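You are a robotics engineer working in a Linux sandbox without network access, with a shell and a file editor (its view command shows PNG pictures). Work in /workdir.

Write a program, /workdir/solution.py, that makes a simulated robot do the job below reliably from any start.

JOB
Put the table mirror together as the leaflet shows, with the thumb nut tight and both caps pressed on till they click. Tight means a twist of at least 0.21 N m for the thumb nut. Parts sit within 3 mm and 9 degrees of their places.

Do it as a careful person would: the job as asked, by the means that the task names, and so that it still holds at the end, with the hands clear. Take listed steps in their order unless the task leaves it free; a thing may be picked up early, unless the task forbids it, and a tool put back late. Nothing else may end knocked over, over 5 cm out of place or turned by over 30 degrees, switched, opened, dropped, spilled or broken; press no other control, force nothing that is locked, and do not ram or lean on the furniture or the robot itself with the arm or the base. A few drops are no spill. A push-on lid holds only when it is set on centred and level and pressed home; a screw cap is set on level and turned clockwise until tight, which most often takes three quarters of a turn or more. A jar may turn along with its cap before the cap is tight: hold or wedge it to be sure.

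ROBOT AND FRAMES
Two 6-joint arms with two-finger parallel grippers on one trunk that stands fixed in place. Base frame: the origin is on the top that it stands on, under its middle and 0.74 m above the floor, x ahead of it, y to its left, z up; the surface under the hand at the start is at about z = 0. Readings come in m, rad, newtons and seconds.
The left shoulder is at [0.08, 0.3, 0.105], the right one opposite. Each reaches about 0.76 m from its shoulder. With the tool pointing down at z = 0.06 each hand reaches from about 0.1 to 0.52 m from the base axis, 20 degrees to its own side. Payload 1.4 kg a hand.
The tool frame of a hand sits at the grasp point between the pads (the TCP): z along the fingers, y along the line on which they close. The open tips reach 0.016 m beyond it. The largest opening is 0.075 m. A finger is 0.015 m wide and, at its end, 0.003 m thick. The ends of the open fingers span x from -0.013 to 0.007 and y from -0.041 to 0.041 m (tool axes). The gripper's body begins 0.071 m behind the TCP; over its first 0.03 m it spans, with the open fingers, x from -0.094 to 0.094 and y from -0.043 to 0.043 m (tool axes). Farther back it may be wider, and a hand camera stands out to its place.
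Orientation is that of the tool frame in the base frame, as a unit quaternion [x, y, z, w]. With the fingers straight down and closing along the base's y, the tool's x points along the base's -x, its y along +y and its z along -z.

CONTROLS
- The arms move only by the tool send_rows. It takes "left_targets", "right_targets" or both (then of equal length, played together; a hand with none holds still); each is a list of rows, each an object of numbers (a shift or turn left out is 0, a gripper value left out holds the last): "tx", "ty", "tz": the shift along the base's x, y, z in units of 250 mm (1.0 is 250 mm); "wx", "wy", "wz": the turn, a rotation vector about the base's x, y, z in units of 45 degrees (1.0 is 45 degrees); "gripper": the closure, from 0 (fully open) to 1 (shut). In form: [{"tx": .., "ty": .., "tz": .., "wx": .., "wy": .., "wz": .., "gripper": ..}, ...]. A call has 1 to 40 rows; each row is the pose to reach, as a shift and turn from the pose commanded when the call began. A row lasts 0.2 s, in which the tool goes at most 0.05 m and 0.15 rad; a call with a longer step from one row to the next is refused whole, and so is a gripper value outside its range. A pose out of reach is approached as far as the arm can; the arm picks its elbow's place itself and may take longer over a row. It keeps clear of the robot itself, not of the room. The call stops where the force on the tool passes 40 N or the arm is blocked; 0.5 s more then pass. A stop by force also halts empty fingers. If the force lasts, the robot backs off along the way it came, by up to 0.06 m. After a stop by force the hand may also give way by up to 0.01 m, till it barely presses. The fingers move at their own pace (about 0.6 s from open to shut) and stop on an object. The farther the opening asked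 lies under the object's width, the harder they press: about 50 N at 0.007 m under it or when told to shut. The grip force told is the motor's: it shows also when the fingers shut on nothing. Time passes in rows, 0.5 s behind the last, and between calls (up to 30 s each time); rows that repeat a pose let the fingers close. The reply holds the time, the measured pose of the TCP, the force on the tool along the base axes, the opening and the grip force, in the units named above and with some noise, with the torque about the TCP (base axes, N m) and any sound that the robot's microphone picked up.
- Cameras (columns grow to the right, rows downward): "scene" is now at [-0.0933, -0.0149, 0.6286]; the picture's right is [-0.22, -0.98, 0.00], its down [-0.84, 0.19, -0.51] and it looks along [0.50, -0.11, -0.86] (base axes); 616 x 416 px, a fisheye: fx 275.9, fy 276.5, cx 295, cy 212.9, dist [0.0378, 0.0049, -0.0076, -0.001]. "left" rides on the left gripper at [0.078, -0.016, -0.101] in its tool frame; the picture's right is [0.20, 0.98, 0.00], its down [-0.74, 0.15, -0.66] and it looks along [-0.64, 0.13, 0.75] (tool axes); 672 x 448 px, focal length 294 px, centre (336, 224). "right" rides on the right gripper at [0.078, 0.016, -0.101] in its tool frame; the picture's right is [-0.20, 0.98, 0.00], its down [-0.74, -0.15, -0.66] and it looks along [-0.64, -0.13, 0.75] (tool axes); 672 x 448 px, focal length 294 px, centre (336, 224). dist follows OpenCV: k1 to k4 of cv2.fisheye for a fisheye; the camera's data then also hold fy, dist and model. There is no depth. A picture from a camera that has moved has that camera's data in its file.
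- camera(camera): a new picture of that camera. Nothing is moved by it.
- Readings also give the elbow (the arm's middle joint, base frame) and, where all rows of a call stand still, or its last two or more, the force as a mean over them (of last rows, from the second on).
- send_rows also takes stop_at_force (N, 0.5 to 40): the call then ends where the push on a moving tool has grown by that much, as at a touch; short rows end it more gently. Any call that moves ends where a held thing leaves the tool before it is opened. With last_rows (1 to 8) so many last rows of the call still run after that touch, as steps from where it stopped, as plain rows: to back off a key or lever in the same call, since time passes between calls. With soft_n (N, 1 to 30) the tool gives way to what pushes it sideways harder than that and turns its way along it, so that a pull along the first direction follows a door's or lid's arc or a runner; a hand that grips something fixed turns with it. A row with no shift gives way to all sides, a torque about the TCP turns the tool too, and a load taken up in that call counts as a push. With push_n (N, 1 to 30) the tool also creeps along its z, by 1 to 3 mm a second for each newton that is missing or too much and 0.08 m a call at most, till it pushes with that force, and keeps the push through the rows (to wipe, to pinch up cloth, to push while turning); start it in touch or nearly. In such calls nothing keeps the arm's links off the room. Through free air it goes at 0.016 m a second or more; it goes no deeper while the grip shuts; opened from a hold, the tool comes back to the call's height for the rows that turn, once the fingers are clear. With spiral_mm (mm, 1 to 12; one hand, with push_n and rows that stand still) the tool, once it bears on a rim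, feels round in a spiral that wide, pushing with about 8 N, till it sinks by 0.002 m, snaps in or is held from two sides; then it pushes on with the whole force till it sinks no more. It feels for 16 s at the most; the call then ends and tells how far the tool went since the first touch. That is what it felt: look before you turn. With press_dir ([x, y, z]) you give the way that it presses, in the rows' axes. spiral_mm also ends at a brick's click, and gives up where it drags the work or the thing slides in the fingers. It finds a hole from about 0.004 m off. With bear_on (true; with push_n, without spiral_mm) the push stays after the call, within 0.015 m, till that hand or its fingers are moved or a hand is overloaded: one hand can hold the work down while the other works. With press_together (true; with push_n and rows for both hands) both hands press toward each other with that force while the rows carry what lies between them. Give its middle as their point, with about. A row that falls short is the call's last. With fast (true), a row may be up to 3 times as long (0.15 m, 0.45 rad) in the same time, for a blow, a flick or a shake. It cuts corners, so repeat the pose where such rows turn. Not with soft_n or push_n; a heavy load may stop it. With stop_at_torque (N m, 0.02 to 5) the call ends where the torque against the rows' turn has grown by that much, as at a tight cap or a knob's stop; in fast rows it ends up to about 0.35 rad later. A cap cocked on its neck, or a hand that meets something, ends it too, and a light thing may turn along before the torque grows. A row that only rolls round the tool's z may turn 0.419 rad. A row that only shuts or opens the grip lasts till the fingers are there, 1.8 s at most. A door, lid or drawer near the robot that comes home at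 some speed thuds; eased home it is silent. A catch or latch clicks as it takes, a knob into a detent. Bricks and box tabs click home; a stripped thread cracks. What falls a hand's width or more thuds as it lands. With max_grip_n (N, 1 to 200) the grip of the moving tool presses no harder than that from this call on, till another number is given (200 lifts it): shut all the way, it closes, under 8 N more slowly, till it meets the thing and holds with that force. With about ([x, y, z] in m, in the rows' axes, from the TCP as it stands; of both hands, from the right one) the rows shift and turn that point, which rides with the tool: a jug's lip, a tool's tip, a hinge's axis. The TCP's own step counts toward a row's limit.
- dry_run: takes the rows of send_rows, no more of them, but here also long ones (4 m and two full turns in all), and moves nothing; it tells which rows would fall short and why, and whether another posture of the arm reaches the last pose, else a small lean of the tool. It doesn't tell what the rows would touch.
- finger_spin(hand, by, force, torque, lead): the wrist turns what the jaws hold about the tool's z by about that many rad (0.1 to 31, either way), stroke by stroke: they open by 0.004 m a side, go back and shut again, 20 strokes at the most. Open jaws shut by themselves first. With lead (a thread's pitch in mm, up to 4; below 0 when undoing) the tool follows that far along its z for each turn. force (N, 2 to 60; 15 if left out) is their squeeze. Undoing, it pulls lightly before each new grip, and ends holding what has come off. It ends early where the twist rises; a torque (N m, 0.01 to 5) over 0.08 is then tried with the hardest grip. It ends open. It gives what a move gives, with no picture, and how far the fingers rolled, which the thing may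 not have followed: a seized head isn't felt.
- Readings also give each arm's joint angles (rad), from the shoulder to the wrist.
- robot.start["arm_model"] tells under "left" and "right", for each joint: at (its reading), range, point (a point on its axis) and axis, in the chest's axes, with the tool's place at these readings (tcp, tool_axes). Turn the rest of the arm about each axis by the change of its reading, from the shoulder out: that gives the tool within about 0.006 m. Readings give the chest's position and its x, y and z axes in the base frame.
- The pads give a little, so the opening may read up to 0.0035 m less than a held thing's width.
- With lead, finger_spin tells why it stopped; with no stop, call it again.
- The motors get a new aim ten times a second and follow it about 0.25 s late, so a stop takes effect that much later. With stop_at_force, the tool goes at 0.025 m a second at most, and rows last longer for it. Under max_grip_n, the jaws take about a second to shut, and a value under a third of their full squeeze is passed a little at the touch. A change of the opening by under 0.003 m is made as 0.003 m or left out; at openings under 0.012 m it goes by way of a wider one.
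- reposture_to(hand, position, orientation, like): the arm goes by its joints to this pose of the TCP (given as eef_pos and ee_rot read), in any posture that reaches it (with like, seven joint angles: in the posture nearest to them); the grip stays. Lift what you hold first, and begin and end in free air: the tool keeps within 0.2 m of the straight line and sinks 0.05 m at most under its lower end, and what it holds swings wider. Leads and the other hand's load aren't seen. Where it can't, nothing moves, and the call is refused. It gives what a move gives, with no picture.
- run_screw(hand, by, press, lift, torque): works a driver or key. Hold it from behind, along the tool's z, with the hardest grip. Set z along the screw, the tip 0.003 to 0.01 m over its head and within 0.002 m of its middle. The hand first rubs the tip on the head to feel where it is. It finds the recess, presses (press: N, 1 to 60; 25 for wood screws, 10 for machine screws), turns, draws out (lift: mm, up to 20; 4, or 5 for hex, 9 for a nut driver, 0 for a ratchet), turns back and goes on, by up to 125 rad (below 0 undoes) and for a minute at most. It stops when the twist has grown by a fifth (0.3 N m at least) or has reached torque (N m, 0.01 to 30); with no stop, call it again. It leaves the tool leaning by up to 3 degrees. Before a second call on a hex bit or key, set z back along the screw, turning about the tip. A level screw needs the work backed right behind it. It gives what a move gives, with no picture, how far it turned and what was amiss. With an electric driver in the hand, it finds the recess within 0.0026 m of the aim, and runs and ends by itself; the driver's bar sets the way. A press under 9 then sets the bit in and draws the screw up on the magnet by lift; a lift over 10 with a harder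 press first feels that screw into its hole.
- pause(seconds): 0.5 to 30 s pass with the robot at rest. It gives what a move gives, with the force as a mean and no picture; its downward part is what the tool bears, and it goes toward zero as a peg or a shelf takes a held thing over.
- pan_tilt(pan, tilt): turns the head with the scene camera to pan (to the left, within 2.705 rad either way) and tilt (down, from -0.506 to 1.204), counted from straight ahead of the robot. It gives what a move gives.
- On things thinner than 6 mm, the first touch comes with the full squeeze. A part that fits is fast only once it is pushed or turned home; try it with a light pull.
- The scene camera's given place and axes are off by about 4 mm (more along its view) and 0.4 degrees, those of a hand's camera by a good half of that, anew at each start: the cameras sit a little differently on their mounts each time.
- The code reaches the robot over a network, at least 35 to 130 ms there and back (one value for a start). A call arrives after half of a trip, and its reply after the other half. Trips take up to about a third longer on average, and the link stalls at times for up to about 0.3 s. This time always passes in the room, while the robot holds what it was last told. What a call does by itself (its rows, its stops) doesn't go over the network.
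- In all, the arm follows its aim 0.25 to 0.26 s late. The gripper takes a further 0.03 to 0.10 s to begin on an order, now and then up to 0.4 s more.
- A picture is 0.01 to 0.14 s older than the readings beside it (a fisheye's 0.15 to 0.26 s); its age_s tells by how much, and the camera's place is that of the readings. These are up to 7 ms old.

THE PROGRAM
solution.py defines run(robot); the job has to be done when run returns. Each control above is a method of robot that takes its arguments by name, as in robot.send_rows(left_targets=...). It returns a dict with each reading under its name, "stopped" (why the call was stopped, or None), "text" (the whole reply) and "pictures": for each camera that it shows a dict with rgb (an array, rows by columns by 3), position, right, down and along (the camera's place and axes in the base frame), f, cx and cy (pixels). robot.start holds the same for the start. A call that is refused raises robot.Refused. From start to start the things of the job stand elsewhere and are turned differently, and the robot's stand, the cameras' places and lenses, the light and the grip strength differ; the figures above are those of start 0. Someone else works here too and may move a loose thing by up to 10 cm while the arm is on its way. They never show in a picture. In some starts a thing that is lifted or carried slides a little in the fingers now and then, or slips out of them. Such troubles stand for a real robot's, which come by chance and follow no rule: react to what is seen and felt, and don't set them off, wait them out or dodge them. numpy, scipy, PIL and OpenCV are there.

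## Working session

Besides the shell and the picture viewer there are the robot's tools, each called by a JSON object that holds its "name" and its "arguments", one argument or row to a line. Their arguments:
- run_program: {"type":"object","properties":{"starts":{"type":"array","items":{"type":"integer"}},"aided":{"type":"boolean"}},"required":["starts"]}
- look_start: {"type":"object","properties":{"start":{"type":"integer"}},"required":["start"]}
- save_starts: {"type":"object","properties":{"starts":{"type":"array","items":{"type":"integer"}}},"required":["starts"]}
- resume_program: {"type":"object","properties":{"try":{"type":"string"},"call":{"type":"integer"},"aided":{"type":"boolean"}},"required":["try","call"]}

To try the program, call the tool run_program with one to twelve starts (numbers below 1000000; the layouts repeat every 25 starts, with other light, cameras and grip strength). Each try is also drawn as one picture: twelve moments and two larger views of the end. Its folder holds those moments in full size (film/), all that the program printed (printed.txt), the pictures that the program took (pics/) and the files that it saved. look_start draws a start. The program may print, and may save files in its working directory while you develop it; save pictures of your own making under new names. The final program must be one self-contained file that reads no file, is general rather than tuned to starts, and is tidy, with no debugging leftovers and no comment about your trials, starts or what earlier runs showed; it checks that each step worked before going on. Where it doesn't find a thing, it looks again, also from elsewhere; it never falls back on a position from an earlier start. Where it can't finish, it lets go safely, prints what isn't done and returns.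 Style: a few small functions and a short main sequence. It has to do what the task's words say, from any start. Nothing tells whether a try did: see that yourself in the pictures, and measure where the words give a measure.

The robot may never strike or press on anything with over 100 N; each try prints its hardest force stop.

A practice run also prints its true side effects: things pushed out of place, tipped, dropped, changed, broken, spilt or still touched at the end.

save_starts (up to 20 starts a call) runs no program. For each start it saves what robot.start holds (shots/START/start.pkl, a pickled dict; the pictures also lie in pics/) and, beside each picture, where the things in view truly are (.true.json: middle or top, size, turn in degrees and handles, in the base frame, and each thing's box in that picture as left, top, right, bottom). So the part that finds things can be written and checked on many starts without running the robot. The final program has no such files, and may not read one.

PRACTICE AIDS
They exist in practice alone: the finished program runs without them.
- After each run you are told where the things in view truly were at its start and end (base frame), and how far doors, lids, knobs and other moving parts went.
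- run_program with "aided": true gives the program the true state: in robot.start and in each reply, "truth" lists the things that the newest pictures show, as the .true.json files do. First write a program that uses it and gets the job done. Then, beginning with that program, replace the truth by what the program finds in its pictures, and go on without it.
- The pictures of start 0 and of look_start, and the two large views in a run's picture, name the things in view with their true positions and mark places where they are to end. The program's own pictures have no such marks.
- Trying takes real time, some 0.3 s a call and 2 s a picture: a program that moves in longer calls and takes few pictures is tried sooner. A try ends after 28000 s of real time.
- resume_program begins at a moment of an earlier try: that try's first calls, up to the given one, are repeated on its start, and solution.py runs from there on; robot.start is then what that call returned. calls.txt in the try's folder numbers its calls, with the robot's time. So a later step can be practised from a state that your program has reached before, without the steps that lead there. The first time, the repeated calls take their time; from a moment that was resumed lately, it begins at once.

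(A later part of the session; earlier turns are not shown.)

```bash
cd /workdir; cat dev.py rp.py build.py lg.sh t_c.py t_f.py; cat mock.py
```

```text
import pickle,time,threading,os,sys,gzip
np.set_printoptions(precision=2,suppress=True,linewidth=170)
def truth_objs(truth):
    out={}; posts=[]; cnt={}
    for t in truth:
        n=t['name'].split()[-1]; c=np.array(t['centre'],float); R=Z*t['yaw']*DEG
        if n!='mirror': c[2]=0.008 if n=='post' else 0
        else: c[2]=0.080; out['rack']=frame([c[0],c[1],0],R)
        if n=='post': posts.append(c); Rp=R
        if n in('post','cap'): cnt[n]=cnt.get(n,0)+1; n=f'{n} {cnt[n]}'
        out[n]=frame(c,R)
    if len(posts)==2: out['holder']=frame([*np.mean(posts,0)[:2],0],Rp)
    return out
def overlay(view,names=None,sc=2,extra={}):
    im=cv2.resize(view.rgb.astype(np.uint8),None,fx=sc,fy=sc,interpolation=cv2.INTER_CUBIC)
    for n,T in {**view.things,**extra}.items():
        if n.split()[0] in('palm','finger','stand') or (names and n not in names): continue
        P,N,rim=view.outline(n,T)
        for u,r in zip(view.project(carry(T,P)),rim):
            x,y=((u+0.5)*sc-0.5).round().astype(int); cv2.rectangle(im,(x,y),(x+(sc>2),y+(sc>2)),(0,255,0) if r else (255,0,255),-1)
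    return im
def from_truth(w,things,noise=None):
    for n,T in truth_objs(things).items():
        if n in STORED: continue
        sy=shape_of(n).symmetry; w.put(n,T,spread([3,3,0.1],[0.1,0.1,{12:10,4:30}.get(sy,3)])); w.missing.discard(n); w.places.append(T[:3,3])
T00=time.time(); W=[]; WALL=collections.Counter(); SAVE=[False]
def watchdog(sec):
    def bye(): print('WATCHDOG',flush=True); os._exit(1)
    t=threading.Timer(sec,bye); t.daemon=True; t.start()
def six(x): return '['+' '.join(f'{v:.1f}' for v in x*np.r_[[1e3]*3,[1/DEG]*3])+']'
def say(*a): print(f'[{Proxy.n}]',*[six(x) if isinstance(x,np.ndarray) and x.shape==(6,) else x for x in a],flush=True)
def log(*a):
    if W: flush(W[0])
    say(*a)
class Proxy:
    n=0; pics=0; truth=None
    def __init__(s,robot): s.r=robot; s.start=robot.start; s.Refused=robot.Refused
    def __getattr__(s,k):
        f=getattr(s.r,k)
        def g(**kw):
            t0=time.time(); Proxy.n+=1
            try: o=f(**kw)
            except s.Refused as e: log('REFUSED',str(e)[:300]); raise
            WALL[k]+=time.time()-t0; WALL['n '+k]+=1
            if k=='camera': Proxy.truth=o.get('truth'); Proxy.pics+=1
            else: s.last=o
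            t=o.get('text','')
            if k not in('camera','dry_run'):
                extra=[l for l in t.split('\n') if l and not re.match(r'(t|left_.*|right_.*|chest.*|head.*|truth.*):',l) and 'joints allow' not in l and 'stops so far' not in l]
                if o.get('stopped') or extra: log(k,'STOP' if o.get('stopped') else '',' | '.join(extra)[:400])
            return o
        return g
def state(w):
    b=w.belief
    return dict(n=Proxy.n,b=(b.value,b.parent,b.rows,b.cov),w={k:v for k,v in w.__dict__.items() if k not in('robot','belief','arms','last_view','extra','grip')},arms={s:{k:v for k,v in a.__dict__.items() if k!='belief'} for s,a in w.arms.items()})
def checkpoint(w,label,**extra):
    if SAVE[0]: pickle.dump({**state(w),**extra},gzip.open(f'ck_{Proxy.n:03d}.pkl','wb',1)); log('CHECKPOINT',label,f'{time.time()-T00:.0f}s')
def rebuild(d,robot=None):
    w=World.__new__(World); w.__dict__.update(d['w']); w.robot=robot; b=w.belief=Belief(); b.value,b.parent,b.rows,b.cov=d['b']; w.arms={}
    for s,v in d['arms'].items(): a=Arm.__new__(Arm); a.__dict__.update(v); a.belief=b; w.arms[s]=b.arms[s]=a
    w.extra=d; return w
def restore(robot,path):
    d=pickle.load(gzip.open(path)); w=rebuild(d,robot); Proxy.n=d['n']
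    if robot:
        q=[a.q for a in w.arms.values()]
        if 'left_eef_pos' in robot.start: w.take(robot.start)
        log('restored',[((a.q-x)*1e3).round().tolist() for a,x in zip(w.arms.values(),q)])
    return w
def wrap(owner,name):
    def deco(f):
        old=owner[name] if isinstance(owner,dict) else getattr(owner,name)
        g=lambda *a,**k:f(old,*a,**k)
        owner.__setitem__(name,g) if isinstance(owner,dict) else setattr(owner,name,g)
    return deco
G=globals(); FITS=[]
def short(n): return n[:3]+(n[-1] if ' ' in n else '')
@wrap(View,'fit')
def _(f,*a):
    r=f(*a); FITS.append(r); return r
@wrap(World,'measure')
def _(f,w,view,name):
    FITS.clear(); r=f(w,view,name); fit=max(filter(None,FITS),key=lambda x:x.share,default=None)
    if r is not None: view.notes=getattr(view,'notes',[])+[f"{'' if r else '!'}{short(name)} {fit.share*99:.0f}/{fit.count}"+('' if r or name not in view.things else f' p{view.presence(name):.1f}')]
    return r
def truth_error(w,name,truth):
    if name not in w.poses() or name in FIXED: return ''
    P=w.belief.pose(name); pts=shape_of(name).points; c=carry(P,(pts.min(0)+pts.max(0))[None]/2)[0]
    ts=[t for t in truth if t['name'].split()[-1]==kind(name)]
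    if not ts: return ''
    t=min(ts,key=lambda t:norm(t['centre']-c)); e=(c-t['centre'])*1e3; arc=360/shape_of(name).symmetry
    dy=(np.degrees(np.arctan2(P[1,0],P[0,0]))-t['yaw']+arc/2)%arc-arc/2
    return f"{short(name)}({e[0]:.0f},{e[1]:.0f},{e[2]:.0f} y{dy:.0f} t{np.degrees(np.arccos(min(P[2,2],1))):.0f}/{t['tilt']})"
def flush(w):
    v=w.__dict__.pop('last_view',None)
    if v is not None:
        e=' '.join(filter(None,[truth_error(w,n,v.truth) for n in getattr(v,'needed',[])])) if v.truth else ''
        print(f'[{v.n}] look',v.camera[0],' '.join(getattr(v,'notes',[])),'|',e,flush=True)
@wrap(World,'view')
def _(f,w,*a):
    flush(w); v=w.last_view=f(w,*a); v.n=Proxy.n; v.truth=Proxy.truth; W[:]=[w]
    if SAVE[0]:
        with open('looks.pkl','ab') as o: pickle.dump({**state(w),'camera':a[0],'pic':Proxy.pics,'truth':Proxy.truth},o)
    return v
@wrap(World,'look')
def _(f,w,arm,*needed):
    try: return f(w,arm,*needed)
    finally:
        if hasattr(w,'last_view'): w.last_view.needed=list(dict.fromkeys(needed)); flush(w)
@wrap(G,'best_guess')
def _(f,w,view,name,decoys):
    s,T=f(w,view,name,decoys)
    if s>0.4: say('guess',view.camera[0],name,round(s,2),'' if T is None else f'{T[:2,3]} up{T[2,2]:.0f}')
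    return s,T
@wrap(G,'search')
def _(f,w):
    checkpoint(w,next((s for s in STEPS if s not in w.done),'')); return f(w)
@wrap(G,'steer')
def _(f,w,arm,mover,goal,*a):
    n=Proxy.n; f(w,arm,mover,goal,*a); log('steered',mover,w.offset(mover,goal()),Proxy.n-n,'calls')
@wrap(G,'lower')
def _(f,w,arm,goal,way,lag):
    f(w,arm,goal,way,lag); log('lowered',arm.held,w.offset(arm.held,goal))
@wrap(G,'choices')
def _(f,w,name,costs):
    for arm,k in f(w,name,costs): log('choice',arm.side,k,f'{costs[SIDES.index(arm.side),k]:.1f}'); yield arm,k
@wrap(G,'seize')
def _(f,w,arm,name):
    g=w.grip
    def grip(a,o):
        g(a,o)
        if o==0 and not -4<a.opening/MM-WIDTH[kind(name)]<5: log('shut at',a.opening*1e3)
    w.grip=grip
    try: f(w,arm,name)
    finally: del w.grip
@wrap(World,'rise')
def _(f,w,arm,h):
    if h==0.02 and sys._getframe(2).f_code.co_name=='travel': log('NO ROUTE, rising')
    return f(w,arm,h)
@wrap(G,'reach_for')
def _(f,w,arm,name,holds):
    w.hold=h=f(w,arm,name,holds); log('at',name,f'pitch {np.degrees(np.arcsin(-h[2,0])):.0f} roll {np.degrees(np.arcsin(h[2,1])):.0f} up {h[2,2]:.1f}'); return h
@wrap(G,'pick')
def _(f,w,name,costs):
    arm=f(w,name,costs); log('in hand',name,unframe(w.belief.value[name]@w.hold),f'w{arm.opening*1e3:.1f}'); return arm
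@wrap(G,'release')
def _(f,w,arm,parent,pose):
    name=arm.held; f(w,arm,parent,pose); log('released',name,parent,w.offset(name,pose))
@wrap(G,'choose_site')
def _(f,w):
    s=f(w); log('site',unframe(s)); return s
@wrap(G,'halfway')
def _(f,w,*a):
    s=f(w,*a); log('halfway',unframe(s[0]),unframe(s[1])); return s
@wrap(G,'let_go_of_nut')
def _(f,w,arm,start):
    y=f(w,arm,start); log('stroke',f'{(y-start)/DEG:.0f}',f"z{w.offset('nut',seat(w,'nut'))[2]*1e3:.1f}",'M',*MOM); MOM.clear(); return y
MOM=[]
@wrap(G,'swivel')
def _(f,w,arm,start,end,*a,**k):
    r=f(w,arm,start,end,*a,**k)
    if end<start: MOM.append(r[arm.side+'_moment'][2])
    return r
@wrap(Trouble,'__init__')
def _(f,s,*a):
    import traceback; f(s,*a); log('TROUBLE',*a,'@','>'.join(x.name for x in traceback.extract_stack() if x.name not in('_','<lambda>','<module>'))[-90:])
@wrap(G,'run')
def _(f,robot):
    watchdog(1500); SAVE[0]=True; f(Proxy(robot)); log('end',f'{time.time()-T00:.0f}s cpu {time.process_time():.0f}',{k:round(v) for k,v in WALL.items()})
"""replay helpers: load(run) -> dict n->state ; world_at(run,n) -> (w, view, pic)"""
import sys,json,glob,time
exec(open('/workdir/core.py').read()+open('/workdir/dev.py').read())
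from PIL import Image
import functools
@functools.lru_cache(4)
def looks(run):
    out={}
    with open(f'/workdir/runs/{run}/looks.pkl','rb') as f:
        while True:
            try: p=f.tell(); d=pickle.load(f); out[d['n']]=p
            except EOFError: return out
def state_at(run,n):
    with open(f'/workdir/runs/{run}/looks.pkl','rb') as f: f.seek(looks(run)[n]); return pickle.load(f)
def picture(run,k):
    fs=[f for f in sorted(glob.glob(f'/workdir/runs/{run}/pics/*.png')) if not f.split('/')[-1].startswith('000_')]
    return pic_file(fs[k-1])
def pic_file(f):
    j=json.load(open(f[:-4]+'.json')); j['rgb']=np.array(Image.open(f).convert('RGB')); j['file']=f; return j
def fake_robot(run):
    class R:
        start={'pictures':{c:pic_file(f'/workdir/runs/{run}/pics/000_{c}.png') for c in('left','right','scene')}}
        class Refused(Exception): pass
    return R
def world_at(run,n):
    d=state_at(run,n); w=rebuild(d,fake_robot(run)); pic=picture(run,d['pic']); Proxy.n=n; Proxy.truth=d['truth']
    return w,w.view(d['camera'],pic)
def crop(view,name,sc=5,half=45,names=None,extra={}):
    u=view.project(view.things[name][None,:3,3])[0].round().astype(int); im=overlay(view,names,sc,extra); raw=overlay(view,['x'],sc)
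    def c(i): i=np.pad(i,((half*sc,)*2,(half*sc,)*2,(0,0))); x,y=np.clip(u,0,np.array(view.rgb.shape[1::-1])-1); return i[y*sc:(y+2*half)*sc,x*sc:(x+2*half)*sc]
    return np.vstack([c(raw),c(im)])
def show(ims,f='/tmp/a.png'): Image.fromarray(np.hstack(ims) if isinstance(ims,list) else ims).save(f)
def why(w,arm,angles,opening,margin=0.002,load=None):
    """which tests of Room.free fail"""
    out=[]; angles=angles[None]
    for n,p in {**w.poses(arm.held),'walls':None}.items():
        room=Room(w,{} if p is None else {n:p})
        if p is not None: room.maps[room.maps==1000]=0
        pts=carry(arm.tool_at(angles),np.vstack([(FINGER_POINTS + Y * width / 2) * [1, sign, 1] for width in np.ravel(opening) for sign in (-1, 1)]))
        m,r=arm.balls(angles); a=(room.above(pts,np.array([[margin]]))-margin+2*MM)[0]
        if a.min()<0: out.append(f'{n}: finger {a.min()*1e3:.0f} {(a<0).sum()}')
        for wide, deep in ((0.6, 1), (0.85, 0.8), (1, 0.53)):
            a=(room.above(m[:,4:],wide*(r[4:]+margin))-deep*(r[4:]+margin))[0]
            if a.min()<0: out.append(f'{n}: balls {np.flatnonzero(a<0)+4} {a.min()*1e3:.0f}')
    m,r=arm.balls(angles); own=(norm(m[:,16:,None]-m[:,None,:6],axis=-1).min(2)-r[0]-r[16:])[0]
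    return out,f'own {own.min()*1e3:.0f}',f'lee {arm.room_to_move(angles)[0]:.3f}'
import sys,glob
src=''.join(open(f).read() for f in sorted(glob.glob('/workdir/src/[a-z]_*.py')))
open('/workdir/core.py','w').write(src.rstrip()+'\n')
if len(sys.argv)>1:
    extra='' if sys.argv[1]=='final' else '\n\n'+''.join(open('/workdir/'+f).read()+'\n' for f in sys.argv[1:])
    open('/workdir/solution.py','w').write(src.rstrip()+'\n'+extra)
#!/bin/sh
# lg.sh RUN from to : log lines by call number
awk -v a=$2 -v b=$3 '{ if (match($0,/^\[[0-9]+\]/)) n=substr($0,2,RLENGTH-2)+0; if (n>=a && n<=b && $0 !~ /send_rows  stops so far[^|]*$/) print }' runs/$1/printed.txt | sed 's/@ .*assemble>/@ /' | cut -c1-${4:-190}
"""t_c.py RUN name n n n ... : crops after measuring"""
from rp import *
run,name=sys.argv[1:3]; ims=[]
for n in map(int,sys.argv[3:]):
    w,v=world_at(run,n); w.measure_all(v); flush(w)
    ims.append(crop(v,name,sc=3,half=55))
show(ims)
"""t_f.py RUN n n : full overlays before (top) and after measuring"""
from rp import *
run=sys.argv[1]; ims=[]
for n in map(int,sys.argv[2:]):
    w,v=world_at(run,n); a=overlay(v,sc=1); w.measure_all(v); flush(w); ims.append(np.vstack([a,overlay(v,sc=1)]))
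h=max(i.shape[0] for i in ims); show([np.pad(i,((0,h-i.shape[0]),(0,0),(0,0))) for i in ims])
"""kinematic dry run of the whole job on the known layouts"""
import sys,json,time,core
src=open('core.py').read()+open('dev.py').read(); exec(src)
from scipy.spatial import cKDTree
L=json.load(open('layouts.json')); VERB='v' in sys.argv[2:]
class Refused(Exception): pass
def clearance(w,arm,path,opening):
    poses=w.poses(arm.held); worst=(9,'')
    for n,T in poses.items():
        if n not in TREES: TREES[n]=cKDTree(shape_of(n).points)
        m,r=arm.balls(path); B=inv(T)
        d=(TREES[n].query(carry(B,m[:,4:].reshape(-1,3)))[0].reshape(len(path),-1)-r[4:]).min()
        worst=min(worst,(d,n))
    return worst
TREES={}
def follow(w,arm,path,opening=None,press=False,**o):
    path=np.array(path); Proxy.n+=1
    if arm.room_to_move(path).min()<0: NOTES.append('limit')
    c=clearance(w,arm,path,opening)
    if c[0]<0.001: NOTES.append(f'near {c[1]} {c[0]*1e3:.0f}')
    q=path[-1]-arm.bend(path[-1])
    for _ in range(2): q=path[-1]-arm.bend(q)
    arm.q=q
    if opening is not None: arm.opening=opening
    if press and arm.opening==0: w.clicked=True
    stop='stop_at_torque' in o and w.offset('nut',seat(w,'nut'))[2]<1e-3
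    return {'stopped':stop,arm.side+'_moment':[0,0,0.5*press]}
def grip(w,arm,opening):
    if opening==0:
        n=min(w.poses(*FIXED),key=lambda n:norm(carry(w.belief.pose(n),shape_of(n).points)-(w.belief.pose(arm.side)@PADS)[:3,3],axis=1).min()+0.02*(n in w.done or n not in STEPS[:len(w.done)+1]))
        opening=WIDTH[kind(n)]*MM
    arm.opening=opening
World.follow=follow; World.grip=grip; World.look=lambda *a:None
World.command=lambda w,*a,**k:NOTES.append('spiral')
search=lambda w:None
_say=say
def say(*a):
    if VERB: _say(*a)
    if a[0] in('TROUBLE','halfway','NO ROUTE, rising'): NOTES.append(a[-1] if len(a)<2 else a[0] if a[0]=='halfway' else a[1])
    if a[0]=='at': NOTES.append(short(a[1])+a[2].split()[1]+('r'+a[2].split()[3] if a[2].split()[3] not in('0','-0') else ''))
    if a[0]=='site': NOTES.append(str((a[1][:2]*1e3).round()))
def world_for(s):
    st=pickle.load(open(f'shots/{s}/start.pkl','rb'))
    class R: start=st
    R.Refused=Refused
    th=list(L[str(s)]); names=[t['name'] for t in th]
    if 'leaflet' not in names: th.append(dict(name='leaflet',centre=[0.61,-0.1,0],yaw=-90))
    if 'thumb nut' not in names: th.append(dict(name='nut',centre=[0.45,-0.35,0],yaw=0))
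    if names.count('post cap')<2: th.append(dict(name='cap',centre=[0.514,-0.254,0] if s==9 else [0.48,-0.2,0],yaw=0))
    w=World(R); from_truth(w,th)
    for arm in w.arms.values(): follow(w,arm,[PARK])
    return w
NOTES=[]
if __name__=='__main__':
  for s in eval(sys.argv[1]):
    w=world_for(s); NOTES.clear(); t=time.time(); Proxy.n=0
    if not VERB: G['print']=lambda *a,**k:None
    assemble(w)
    try: w.park()
    except Trouble: pass
    G.pop('print',None); print(s,f'{time.time()-t:.0f}s',__import__('resource').getrusage(0).ru_maxrss>>10,'MB',len(w.done),Proxy.n,'|'.join(NOTES),flush=True)
```

```bash
cd /workdir; ls runs | grep 027; grep -n "done:\|setback\|TROUBLE" runs/027_start107/printed.txt | cut -c1-200 | head -40; echo; grep -n "done:\|setback\|STOP" runs/027_start108/printed.txt | cut -c1-200 | grep -v "torque" | head -40
```

```text
027_start104
027_start106
027_start107
027_start108
027_start109
027_start126
027_start128
027_start137
35:done: foot
52:done: column
68:done: crossbar
110:done: nut
127:done: post 1
144:done: post 2
161:done: mirror
182:done: cap 1
204:[364] TROUBLE the cap 2 has not clicked @ _run_module_as_main>_run_code>run>assemble>fit_part>press_home
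205:setback: the cap 2 has not clicked
212:[373] TROUBLE the cap 2 is not where it should be @ _run_module_as_main>_run_code>run>assemble>fit_part>press_home>steer>look
213:setback: the cap 2 is not where it should be
246:[410] TROUBLE not found: cap 2 @ _run_module_as_main>_run_code>run>assemble>search
247:setback: not found: cap 2
283:[452] TROUBLE not found: cap 2 @ _run_module_as_main>_run_code>run>assemble>search
284:setback: not found: cap 2
285:not done: cap 2

35:done: foot
51:done: column
59:setback: the crossbar is not where it should be
70:[110] send_rows STOP stops so far: 1, the hardest at 40 N | stopped in row 1 (left hand): the force on the tool passed its limit at 40 N (the readings are from after the stop); the commanded pose i
72:setback: the left arm was stopped
108:done: crossbar
248:setback: the foot is not where it should be
298:setback: not found: foot
336:done: nut
373:done: post 1
436:setback: the foot is not where it should be
494:setback: the foot is not where it should be
525:setback: the foot is not where it should be
556:setback: the foot is not where it should be
587:setback: the foot is not where it should be
```

```bash
cd /workdir; sed -n 160,215p runs/027_start107/printed.txt | cut -c1-230; echo ......; sed -n 1,110p runs/027_start108/printed.txt | cut -c1-230
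```

```text
[293] released mirror crossbar [-0.4 -0.4 0.4 -0.2 -0.0 0.4]
done: mirror
[293] CHECKPOINT cap 1 793s
[294] look s foo 87/64 !rac 66/41 p0.8 cro 82/94 !pos2 61/34 p0.9 !pos1 57/35 p0.9 hol 80/89 col 92/15 | 
[294] choice right 2 2.7
[296] look r foo 66/182 !cro 57/126 p0.9 hol 83/117 col 81/139 cap1 82/137 nut 69/123 | 
[298] look r foo 83/264 !cro 60/88 p0.9 hol 84/71 cap1 89/183 col 82/260 !nut 43/109 p0.8 | 
[299] steered right [-0.3 -0.2 1.0 -0.0 0.1 0.2] 2 calls
[299] at cap 1 pitch 30 roll 0 up -0.9
[302] look r !foo 61/167 p0.9 !cro 55/118 p0.9 hol 78/80 cap1 89/115 col 82/170 !nut 52/120 p0.8 | 
[302] in hand cap 1 [-0.2 -0.0 -1.7 0.1 0.6 -0.1] w21.6
[304] look r pos1 93/111 foo 99/119 cro 87/207 cap1 80/118 pos2 83/25 !col 68/38 p0.0 nut 93/34 | 
[306] look r pos1 93/85 foo 98/154 cro 98/140 cap1 70/117 !col 49/37 p1.0 nut 87/33 | 
[306] steered cap 1 [0.2 -0.2 -0.2 0.2 0.3 -0.1] 3 calls
[310] lowered cap 1 [-0.2 0.3 3.0 1.3 -1.2 -0.2]
[313] look r pos1 92/112 foo 95/150 cro 81/139 pos2 85/49 cap1 80/135 col 87/36 nut 89/31 | 
[313] released cap 1 post 1 [-0.5 0.0 0.3 -0.1 -0.4 0.1]
[313] choice right 53 0.9
[315] look r pos1 94/130 foo 95/45 cro 90/110 pos2 90/65 cap1 80/143 col 83/22 nut 83/49 | 
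[317] look r pos1 94/150 foo 97/52 cro 90/68 pos2 87/68 cap1 78/137 col 94/32 nut 87/52 | 
[317] steered right [-1.0 -0.3 1.1 0.6 0.1 0.2] 3 calls
[321] send_rows  heard: snap
done: cap 1
[323] CHECKPOINT cap 2 846s
[324] look s foo 92/64 cro 73/99 !pos2 65/35 p0.9 hol 78/89 cap1 74/40 | 
[324] choice right 1 2.5
[327] look r rac 86/121 cap2 91/139 | 
[329] look r rac 90/144 cap2 85/168 | 
[330] steered right [-0.2 -0.5 0.9 -0.3 -0.1 0.1] 2 calls
[330] at cap 2 pitch 22 roll 0 up -0.9
[333] look r rac 90/156 cap2 91/115 | 
[333] in hand cap 2 [0.1 -0.0 -1.3 0.2 0.7 -0.1] w21.6
[336] look r cro 93/17 pos2 81/103 cap2 88/117 hol 82/108 | 
[338] look r cro 77/23 !pos2 27/56 p1.0 cap2 86/65 hol 76/110 pos2 92/123 | 
[340] steered cap 2 [0.3 0.3 -1.2 0.1 -0.0 -0.4] 5 calls
[343] lowered cap 2 [0.3 -0.3 10.2 0.8 0.1 0.0]
[344] send_rows  the right tool went since the first touch: [-0.0011, -0.0007, -0.0017]
[345] look r pos2 99/67 cap2 84/49 | 
[348] look r pos2 94/41 !cap2 60/101 p0.7 hol 79/105 cap2 64/103 | 
[348] released cap 2 post 2 [6.1 0.5 2.8 1.0 2.3 -1.0]
[348] choice right 10 1.0
[350] look r pos2 99/42 cap2 64/105 hol 81/108 | 
[353] look r pos2 89/49 cap2 68/98 | 
[353] steered right [0.7 -0.8 0.1 0.2 -0.1 0.2] 4 calls
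[364] TROUBLE the cap 2 has not clicked @ _run_module_as_main>_run_code>run>assemble>fit_part>press_home
setback: the cap 2 has not clicked
[364] CHECKPOINT cap 2 956s
[365] look s foo 89/65 rac 85/39 !cro 64/91 p0.9 col 99/15 !cap2 41/45 p0.8 cap1 72/31 | 
[367] look r foo 89/132 pos1 88/64 cro 92/92 pos2 85/39 cap1 83/105 col 83/44 !cap2 52/47 p0.8 nut 81/34 !cap2 68/37 p0.8 cap2 73/45 | 
[367] choice right 10 1.0
[369] look r pos2 77/87 !cap2 37/105 p0.4 !cap2 55/92 p0.4 !cap2 58/88 p0.4 | 
[373] look r pos2 81/48 !cap2 32/79 p0.3 !cap2 56/57 p0.3 !cap2 53/51 p0.3 | 
[373] TROUBLE the cap 2 is not where it should be @ _run_module_as_main>_run_code>run>assemble>fit_part>press_home>steer>look
setback: the cap 2 is not where it should be
[373] CHECKPOINT cap 2 977s
[374] look s foo 87/55 rac 83/14 !cro 63/91 p0.9 col 99/15 | 
......
[9] look l hant 92/188 | 
[17] look r hant 92/176 | 
[17] CHECKPOINT foot 16s
[18] guess s leaflet 1.26 [ 0.63 -0.09] up1
[18] guess s foot 1.05 [ 0.34 -0.06] up1
[18] guess s rack 0.73 [ 0.4  -0.34] up1
[18] guess s holder 1.06 [0.41 0.12] up1
[18] guess s crossbar 1.14 [0.17 0.1 ] up1
[18] guess s column 1.3 [ 0.24 -0.29] up1
[18] guess s cap 1 1.09 [ 0.33 -0.23] up1
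[18] guess s cap 2 0.87 [ 0.47 -0.03] up1
[18] guess s nut 1.37 [ 0.3  -0.32] up1
[18] look s foo 96/92 rac 74/107 hol 84/78 cro 73/130 col 84/38 cap1 79/34 !cap2 62/30 p0.6 nut 76/27 | 
[19] look l hol 82/96 pos1 72/114 pos2 83/122 | 
[20] look r rac 77/120 foo 99/30 mir 95/117 | 
[22] guess r nut 0.93 [ 0.28 -0.31] up1
[22] look r rac 85/102 foo 95/161 mir 89/94 col 89/127 !nut 54/81 p0.6 cap1 78/74 !nut 57/81 p0.6 !nut 61/82 p0.6 !nut 25/76 p0.1 | 
[24] look r foo 98/156 hol 80/74 pos2 82/134 cro 89/127 !pos1 39/96 p0.9 cap2 86/92 | 
[26] look r rac 87/163 mir 86/87 col 81/132 !nut 26/93 p0.0 cap1 89/63 nut 67/87 | 
[28] look r cro 91/117 hol 86/72 pos2 90/101 pos1 85/155 | 
[28] site [120.0 -80.0 0.0 0.0 0.0 75.0]
[28] choice right 18 1.4
[30] look r foo 96/205 hol 93/111 pos2 77/123 pos1 72/199 cro 75/133 cap2 85/162 | 
[32] look r foo 82/185 pos2 78/179 hol 94/97 pos1 80/238 cro 93/16 cap2 80/89 | 
[34] steered right [0.6 -0.0 -0.1 0.1 0.0 0.3] 3 calls
[34] at foot pitch 0 roll 0 up -1.0
[37] look r foo 92/187 pos2 80/138 hol 93/120 pos1 79/237 cro 72/89 cap2 85/86 | 
[37] in hand foot [-0.2 -0.1 -0.3 0.0 0.0 0.2] w9.5
[39] look r foo 95/187 cro 94/136 col 81/147 cap1 91/77 | 
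[42] look r foo 89/187 cro 86/141 col 85/158 cap1 93/79 nut 75/46 | 
[42] steered foot [0.9 -0.5 0.3 0.1 0.0 0.1] 4 calls
[46] lowered foot [3.1 -1.0 2.4 -0.2 0.1 0.1]
[49] look r foo 92/189 cro 88/112 col 86/128 cap1 88/72 | 
[49] released foot None [-1.8 0.3 0.0 0.0 0.0 0.6]
done: foot
[49] CHECKPOINT column 124s
[50] look s foo 85/65 cro 72/129 hol 81/83 !pos2 54/65 p0.9 !pos1 62/44 p0.9 col 87/37 cap1 75/29 nut 92/15 | 
[50] choice right 1 1.2
[52] look r rac 94/133 col 87/168 mir 94/74 cap1 79/97 nut 78/61 | 
[54] look r rac 94/81 col 85/202 mir 94/60 cap1 89/113 nut 77/48 | 
[55] steered right [-0.4 -0.3 -0.0 0.2 0.1 -0.1] 2 calls
[55] at column pitch 15 roll 0 up -1.0
[58] look r rac 75/139 col 95/127 mir 94/29 cap1 91/105 | 
[58] in hand column [0.5 -0.0 -0.4 -0.2 0.2 0.0] w24.8
[60] look r foo 99/109 col 85/126 !cro 65/60 p0.6 | 
[63] look r foo 99/109 col 89/129 cro 77/80 | 
[63] steered column [-0.1 -0.2 -0.4 -0.2 0.2 0.2] 4 calls
[73] lowered column [0.3 1.7 0.4 0.4 0.2 0.1]
[76] look r foo 93/142 cro 85/146 col 94/148 | 
[76] released column foot [-0.1 0.6 -0.0 0.2 -0.1 1.7]
done: column
[76] CHECKPOINT crossbar 162s
[77] look s foo 90/73 cro 75/128 hol 83/82 !pos2 57/65 p0.9 !pos1 59/44 p0.9 mir 92/38 !cap2 66/33 p0.6 | 
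[79] look r foo 97/112 hol 84/129 pos2 74/165 cap2 83/92 | 
[79] choice left 1 1.4
[82] look l cro 73/182 !foo 19/61 p0.9 !hol 55/38 p1.0 col 69/40 | 
[84] look l !cro 53/141 p0.8 !foo 11/64 p0.9 !col 30/30 p0.0 !cro 55/146 p0.8 !cro 62/100 p0.8 | 
[84] TROUBLE the crossbar is not where it should be @ _run_module_as_main>_run_code>run>assemble>fit_part>fetch>pick>reach_for>steer>look
setback: the crossbar is not where it should be
[84] CHECKPOINT crossbar 178s
[85] look s foo 93/112 rac 81/101 !cro 56/60 p0.7 !hol 39/59 p0.7 !pos2 59/65 p0.9 !pos1 57/44 p0.9 !mir 54/58 p0.8 col 87/40 cap1 78/37 !nut 64/28 p0.6 !cap2 66/33 p0.6 | 
[88] look r cro 88/121 hol 91/70 pos2 85/113 pos1 84/107 cap2 84/87 | 
[88] choice left 1 1.4
[91] look l cro 73/183 !foo 21/68 p0.9 !col 50/61 p0.3 | 
[93] look l !cro 58/148 p0.8 !foo 15/63 p0.9 !col 42/33 p0.1 !cro 57/149 p0.8 cro 65/113 | 
[100] look l cro 65/104 !foo 23/65 p0.9 | 
[107] look l !cro 53/148 p0.7 !foo 31/66 p0.9 !col 23/26 p0.0 cro 64/138 | 
[109] steered left [-0.2 -1.2 1.2 0.1 -0.3 -3.1] 17 calls
[109] at crossbar pitch 12 roll 0 up -1.0
[110] send_rows STOP stops so far: 1, the hardest at 40 N | stopped in row 1 (left hand): the force on the tool passed its limit at 40 N (the readings are from after the stop); the commanded pose is now the measured one
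[110] TROUBLE the left arm was stopped @ _run_module_as_main>_run_code>run>assemble>fit_part>fetch>pick>seize>grip>grip>command
setback: the left arm was stopped
[110] CHECKPOINT crossbar 215s
[111] look s foo 95/112 rac 83/101 !cro 45/91 p0.5 !hol 32/55 p0.7 !pos2 53/65 p0.9 !pos1 60/43 p0.9 !mir 61/58 p0.8 col 87/40 cap1 77/37 !nut 65/28 p0.7 !cap2 66/33 p0.6 | 
[112] send_rows  stops so far: 1, the hardest at 40 N
[113] send_rows  stops so far: 1, the hardest at 40 N
[114] send_rows  stops so far: 1, the hardest at 40 N
[115] look r hol 93/72 cap2 83/126 | 
[116] send_rows  stops so far: 1, the hardest at 40 N
[117] look r foo 99/58 !cro 34/129 p0.9 cro 90/134 | 
[117] choice right 1 1.4
[118] send_rows  stops so far: 1, the hardest at 40 N
[119] look r cro 90/189 hol 86/117 pos2 85/74 pos1 81/103 | 
[120] send_rows  stops so far: 1, the hardest at 40 N
[121] look r cro 85/145 hol 91/95 pos1 94/163 | 
[122] send_rows  stops so far: 1, the hardest at 40 N
[122] steered right [0.7 0.2 0.1 0.1 0.3 0.1] 2 calls
[122] at crossbar pitch 12 roll 0 up -1.0
[123] send_rows  stops so far: 1, the hardest at 40 N
[124] send_rows  stops so far: 1, the hardest at 40 N
[125] look r cro 91/91 hol 86/97 pos1 84/127 | 
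[125] in hand crossbar [-1.3 -0.0 0.0 -0.2 -0.1 0.0] w22.3
[126] send_rows  stops so far: 1, the hardest at 40 N
[127] look r cro 87/89 foo 98/141 col 94/55 | 
[128] send_rows  stops so far: 1, the hardest at 40 N
[129] look r cro 87/90 foo 99/183 col 95/58 | 
[129] steered crossbar [0.7 0.1 -0.2 0.1 0.0 -0.1] 3 calls
[130] send_rows  stops so far: 1, the hardest at 40 N
[131] send_rows  stops so far: 1, the hardest at 40 N
[132] send_rows  stops so far: 1, the hardest at 40 N
[133] send_rows  stops so far: 1, the hardest at 40 N
[134] send_rows  stops so far: 1, the hardest at 40 N
[134] lowered crossbar [0.3 -0.2 0.7 -0.1 -0.2 0.2]
[135] send_rows  stops so far: 1, the hardest at 40 N
[136] send_rows  stops so far: 1, the hardest at 40 N
[137] look r foo 98/242 cro 80/192 col 93/50 | 
[137] released crossbar foot [0.5 -0.2 0.5 -0.8 0.3 -0.2]
done: crossbar
[137] CHECKPOINT nut 263s
[138] look s foo 97/64 cro 78/94 hol 83/79 !pos2 50/64 p0.9 !pos1 56/46 p0.9 mir 70/36 col 99/17 !cap2 64/31 p0.6 | 
```

```bash
cd /workdir; python build.py; timeout 200 python t_f.py 027_start108 19 82 84; cp /tmp/a.png /tmp/b.png; timeout 200 python t_c.py 027_start107 "pos2" 1 2>/dev/null; timeout 200 python t_c.py 027_start107 "cap 2" 336 338 345 348 350
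```

```text
[19] look l hol 82/96 pos1 72/114 pos2 83/122 | 
[82] look l cro 73/182 !foo 19/61 p0.9 !hol 55/38 p1.0 col 69/40 | 
[84] look l !cro 53/141 p0.8 !foo 11/64 p0.9 !col 30/30 p0.0 | 
[336] look r cro 93/17 pos2 81/103 cap2 88/117 hol 82/108 | 
[338] look r cro 77/23 !pos2 27/56 p1.0 cap2 86/65 hol 76/110 | 
[345] look r pos2 99/67 cap2 84/49 | 
[348] look r pos2 94/41 !cap2 60/101 p0.7 hol 79/105 | 
[350] look r pos2 99/42 cap2 64/105 hol 81/108 | 
```

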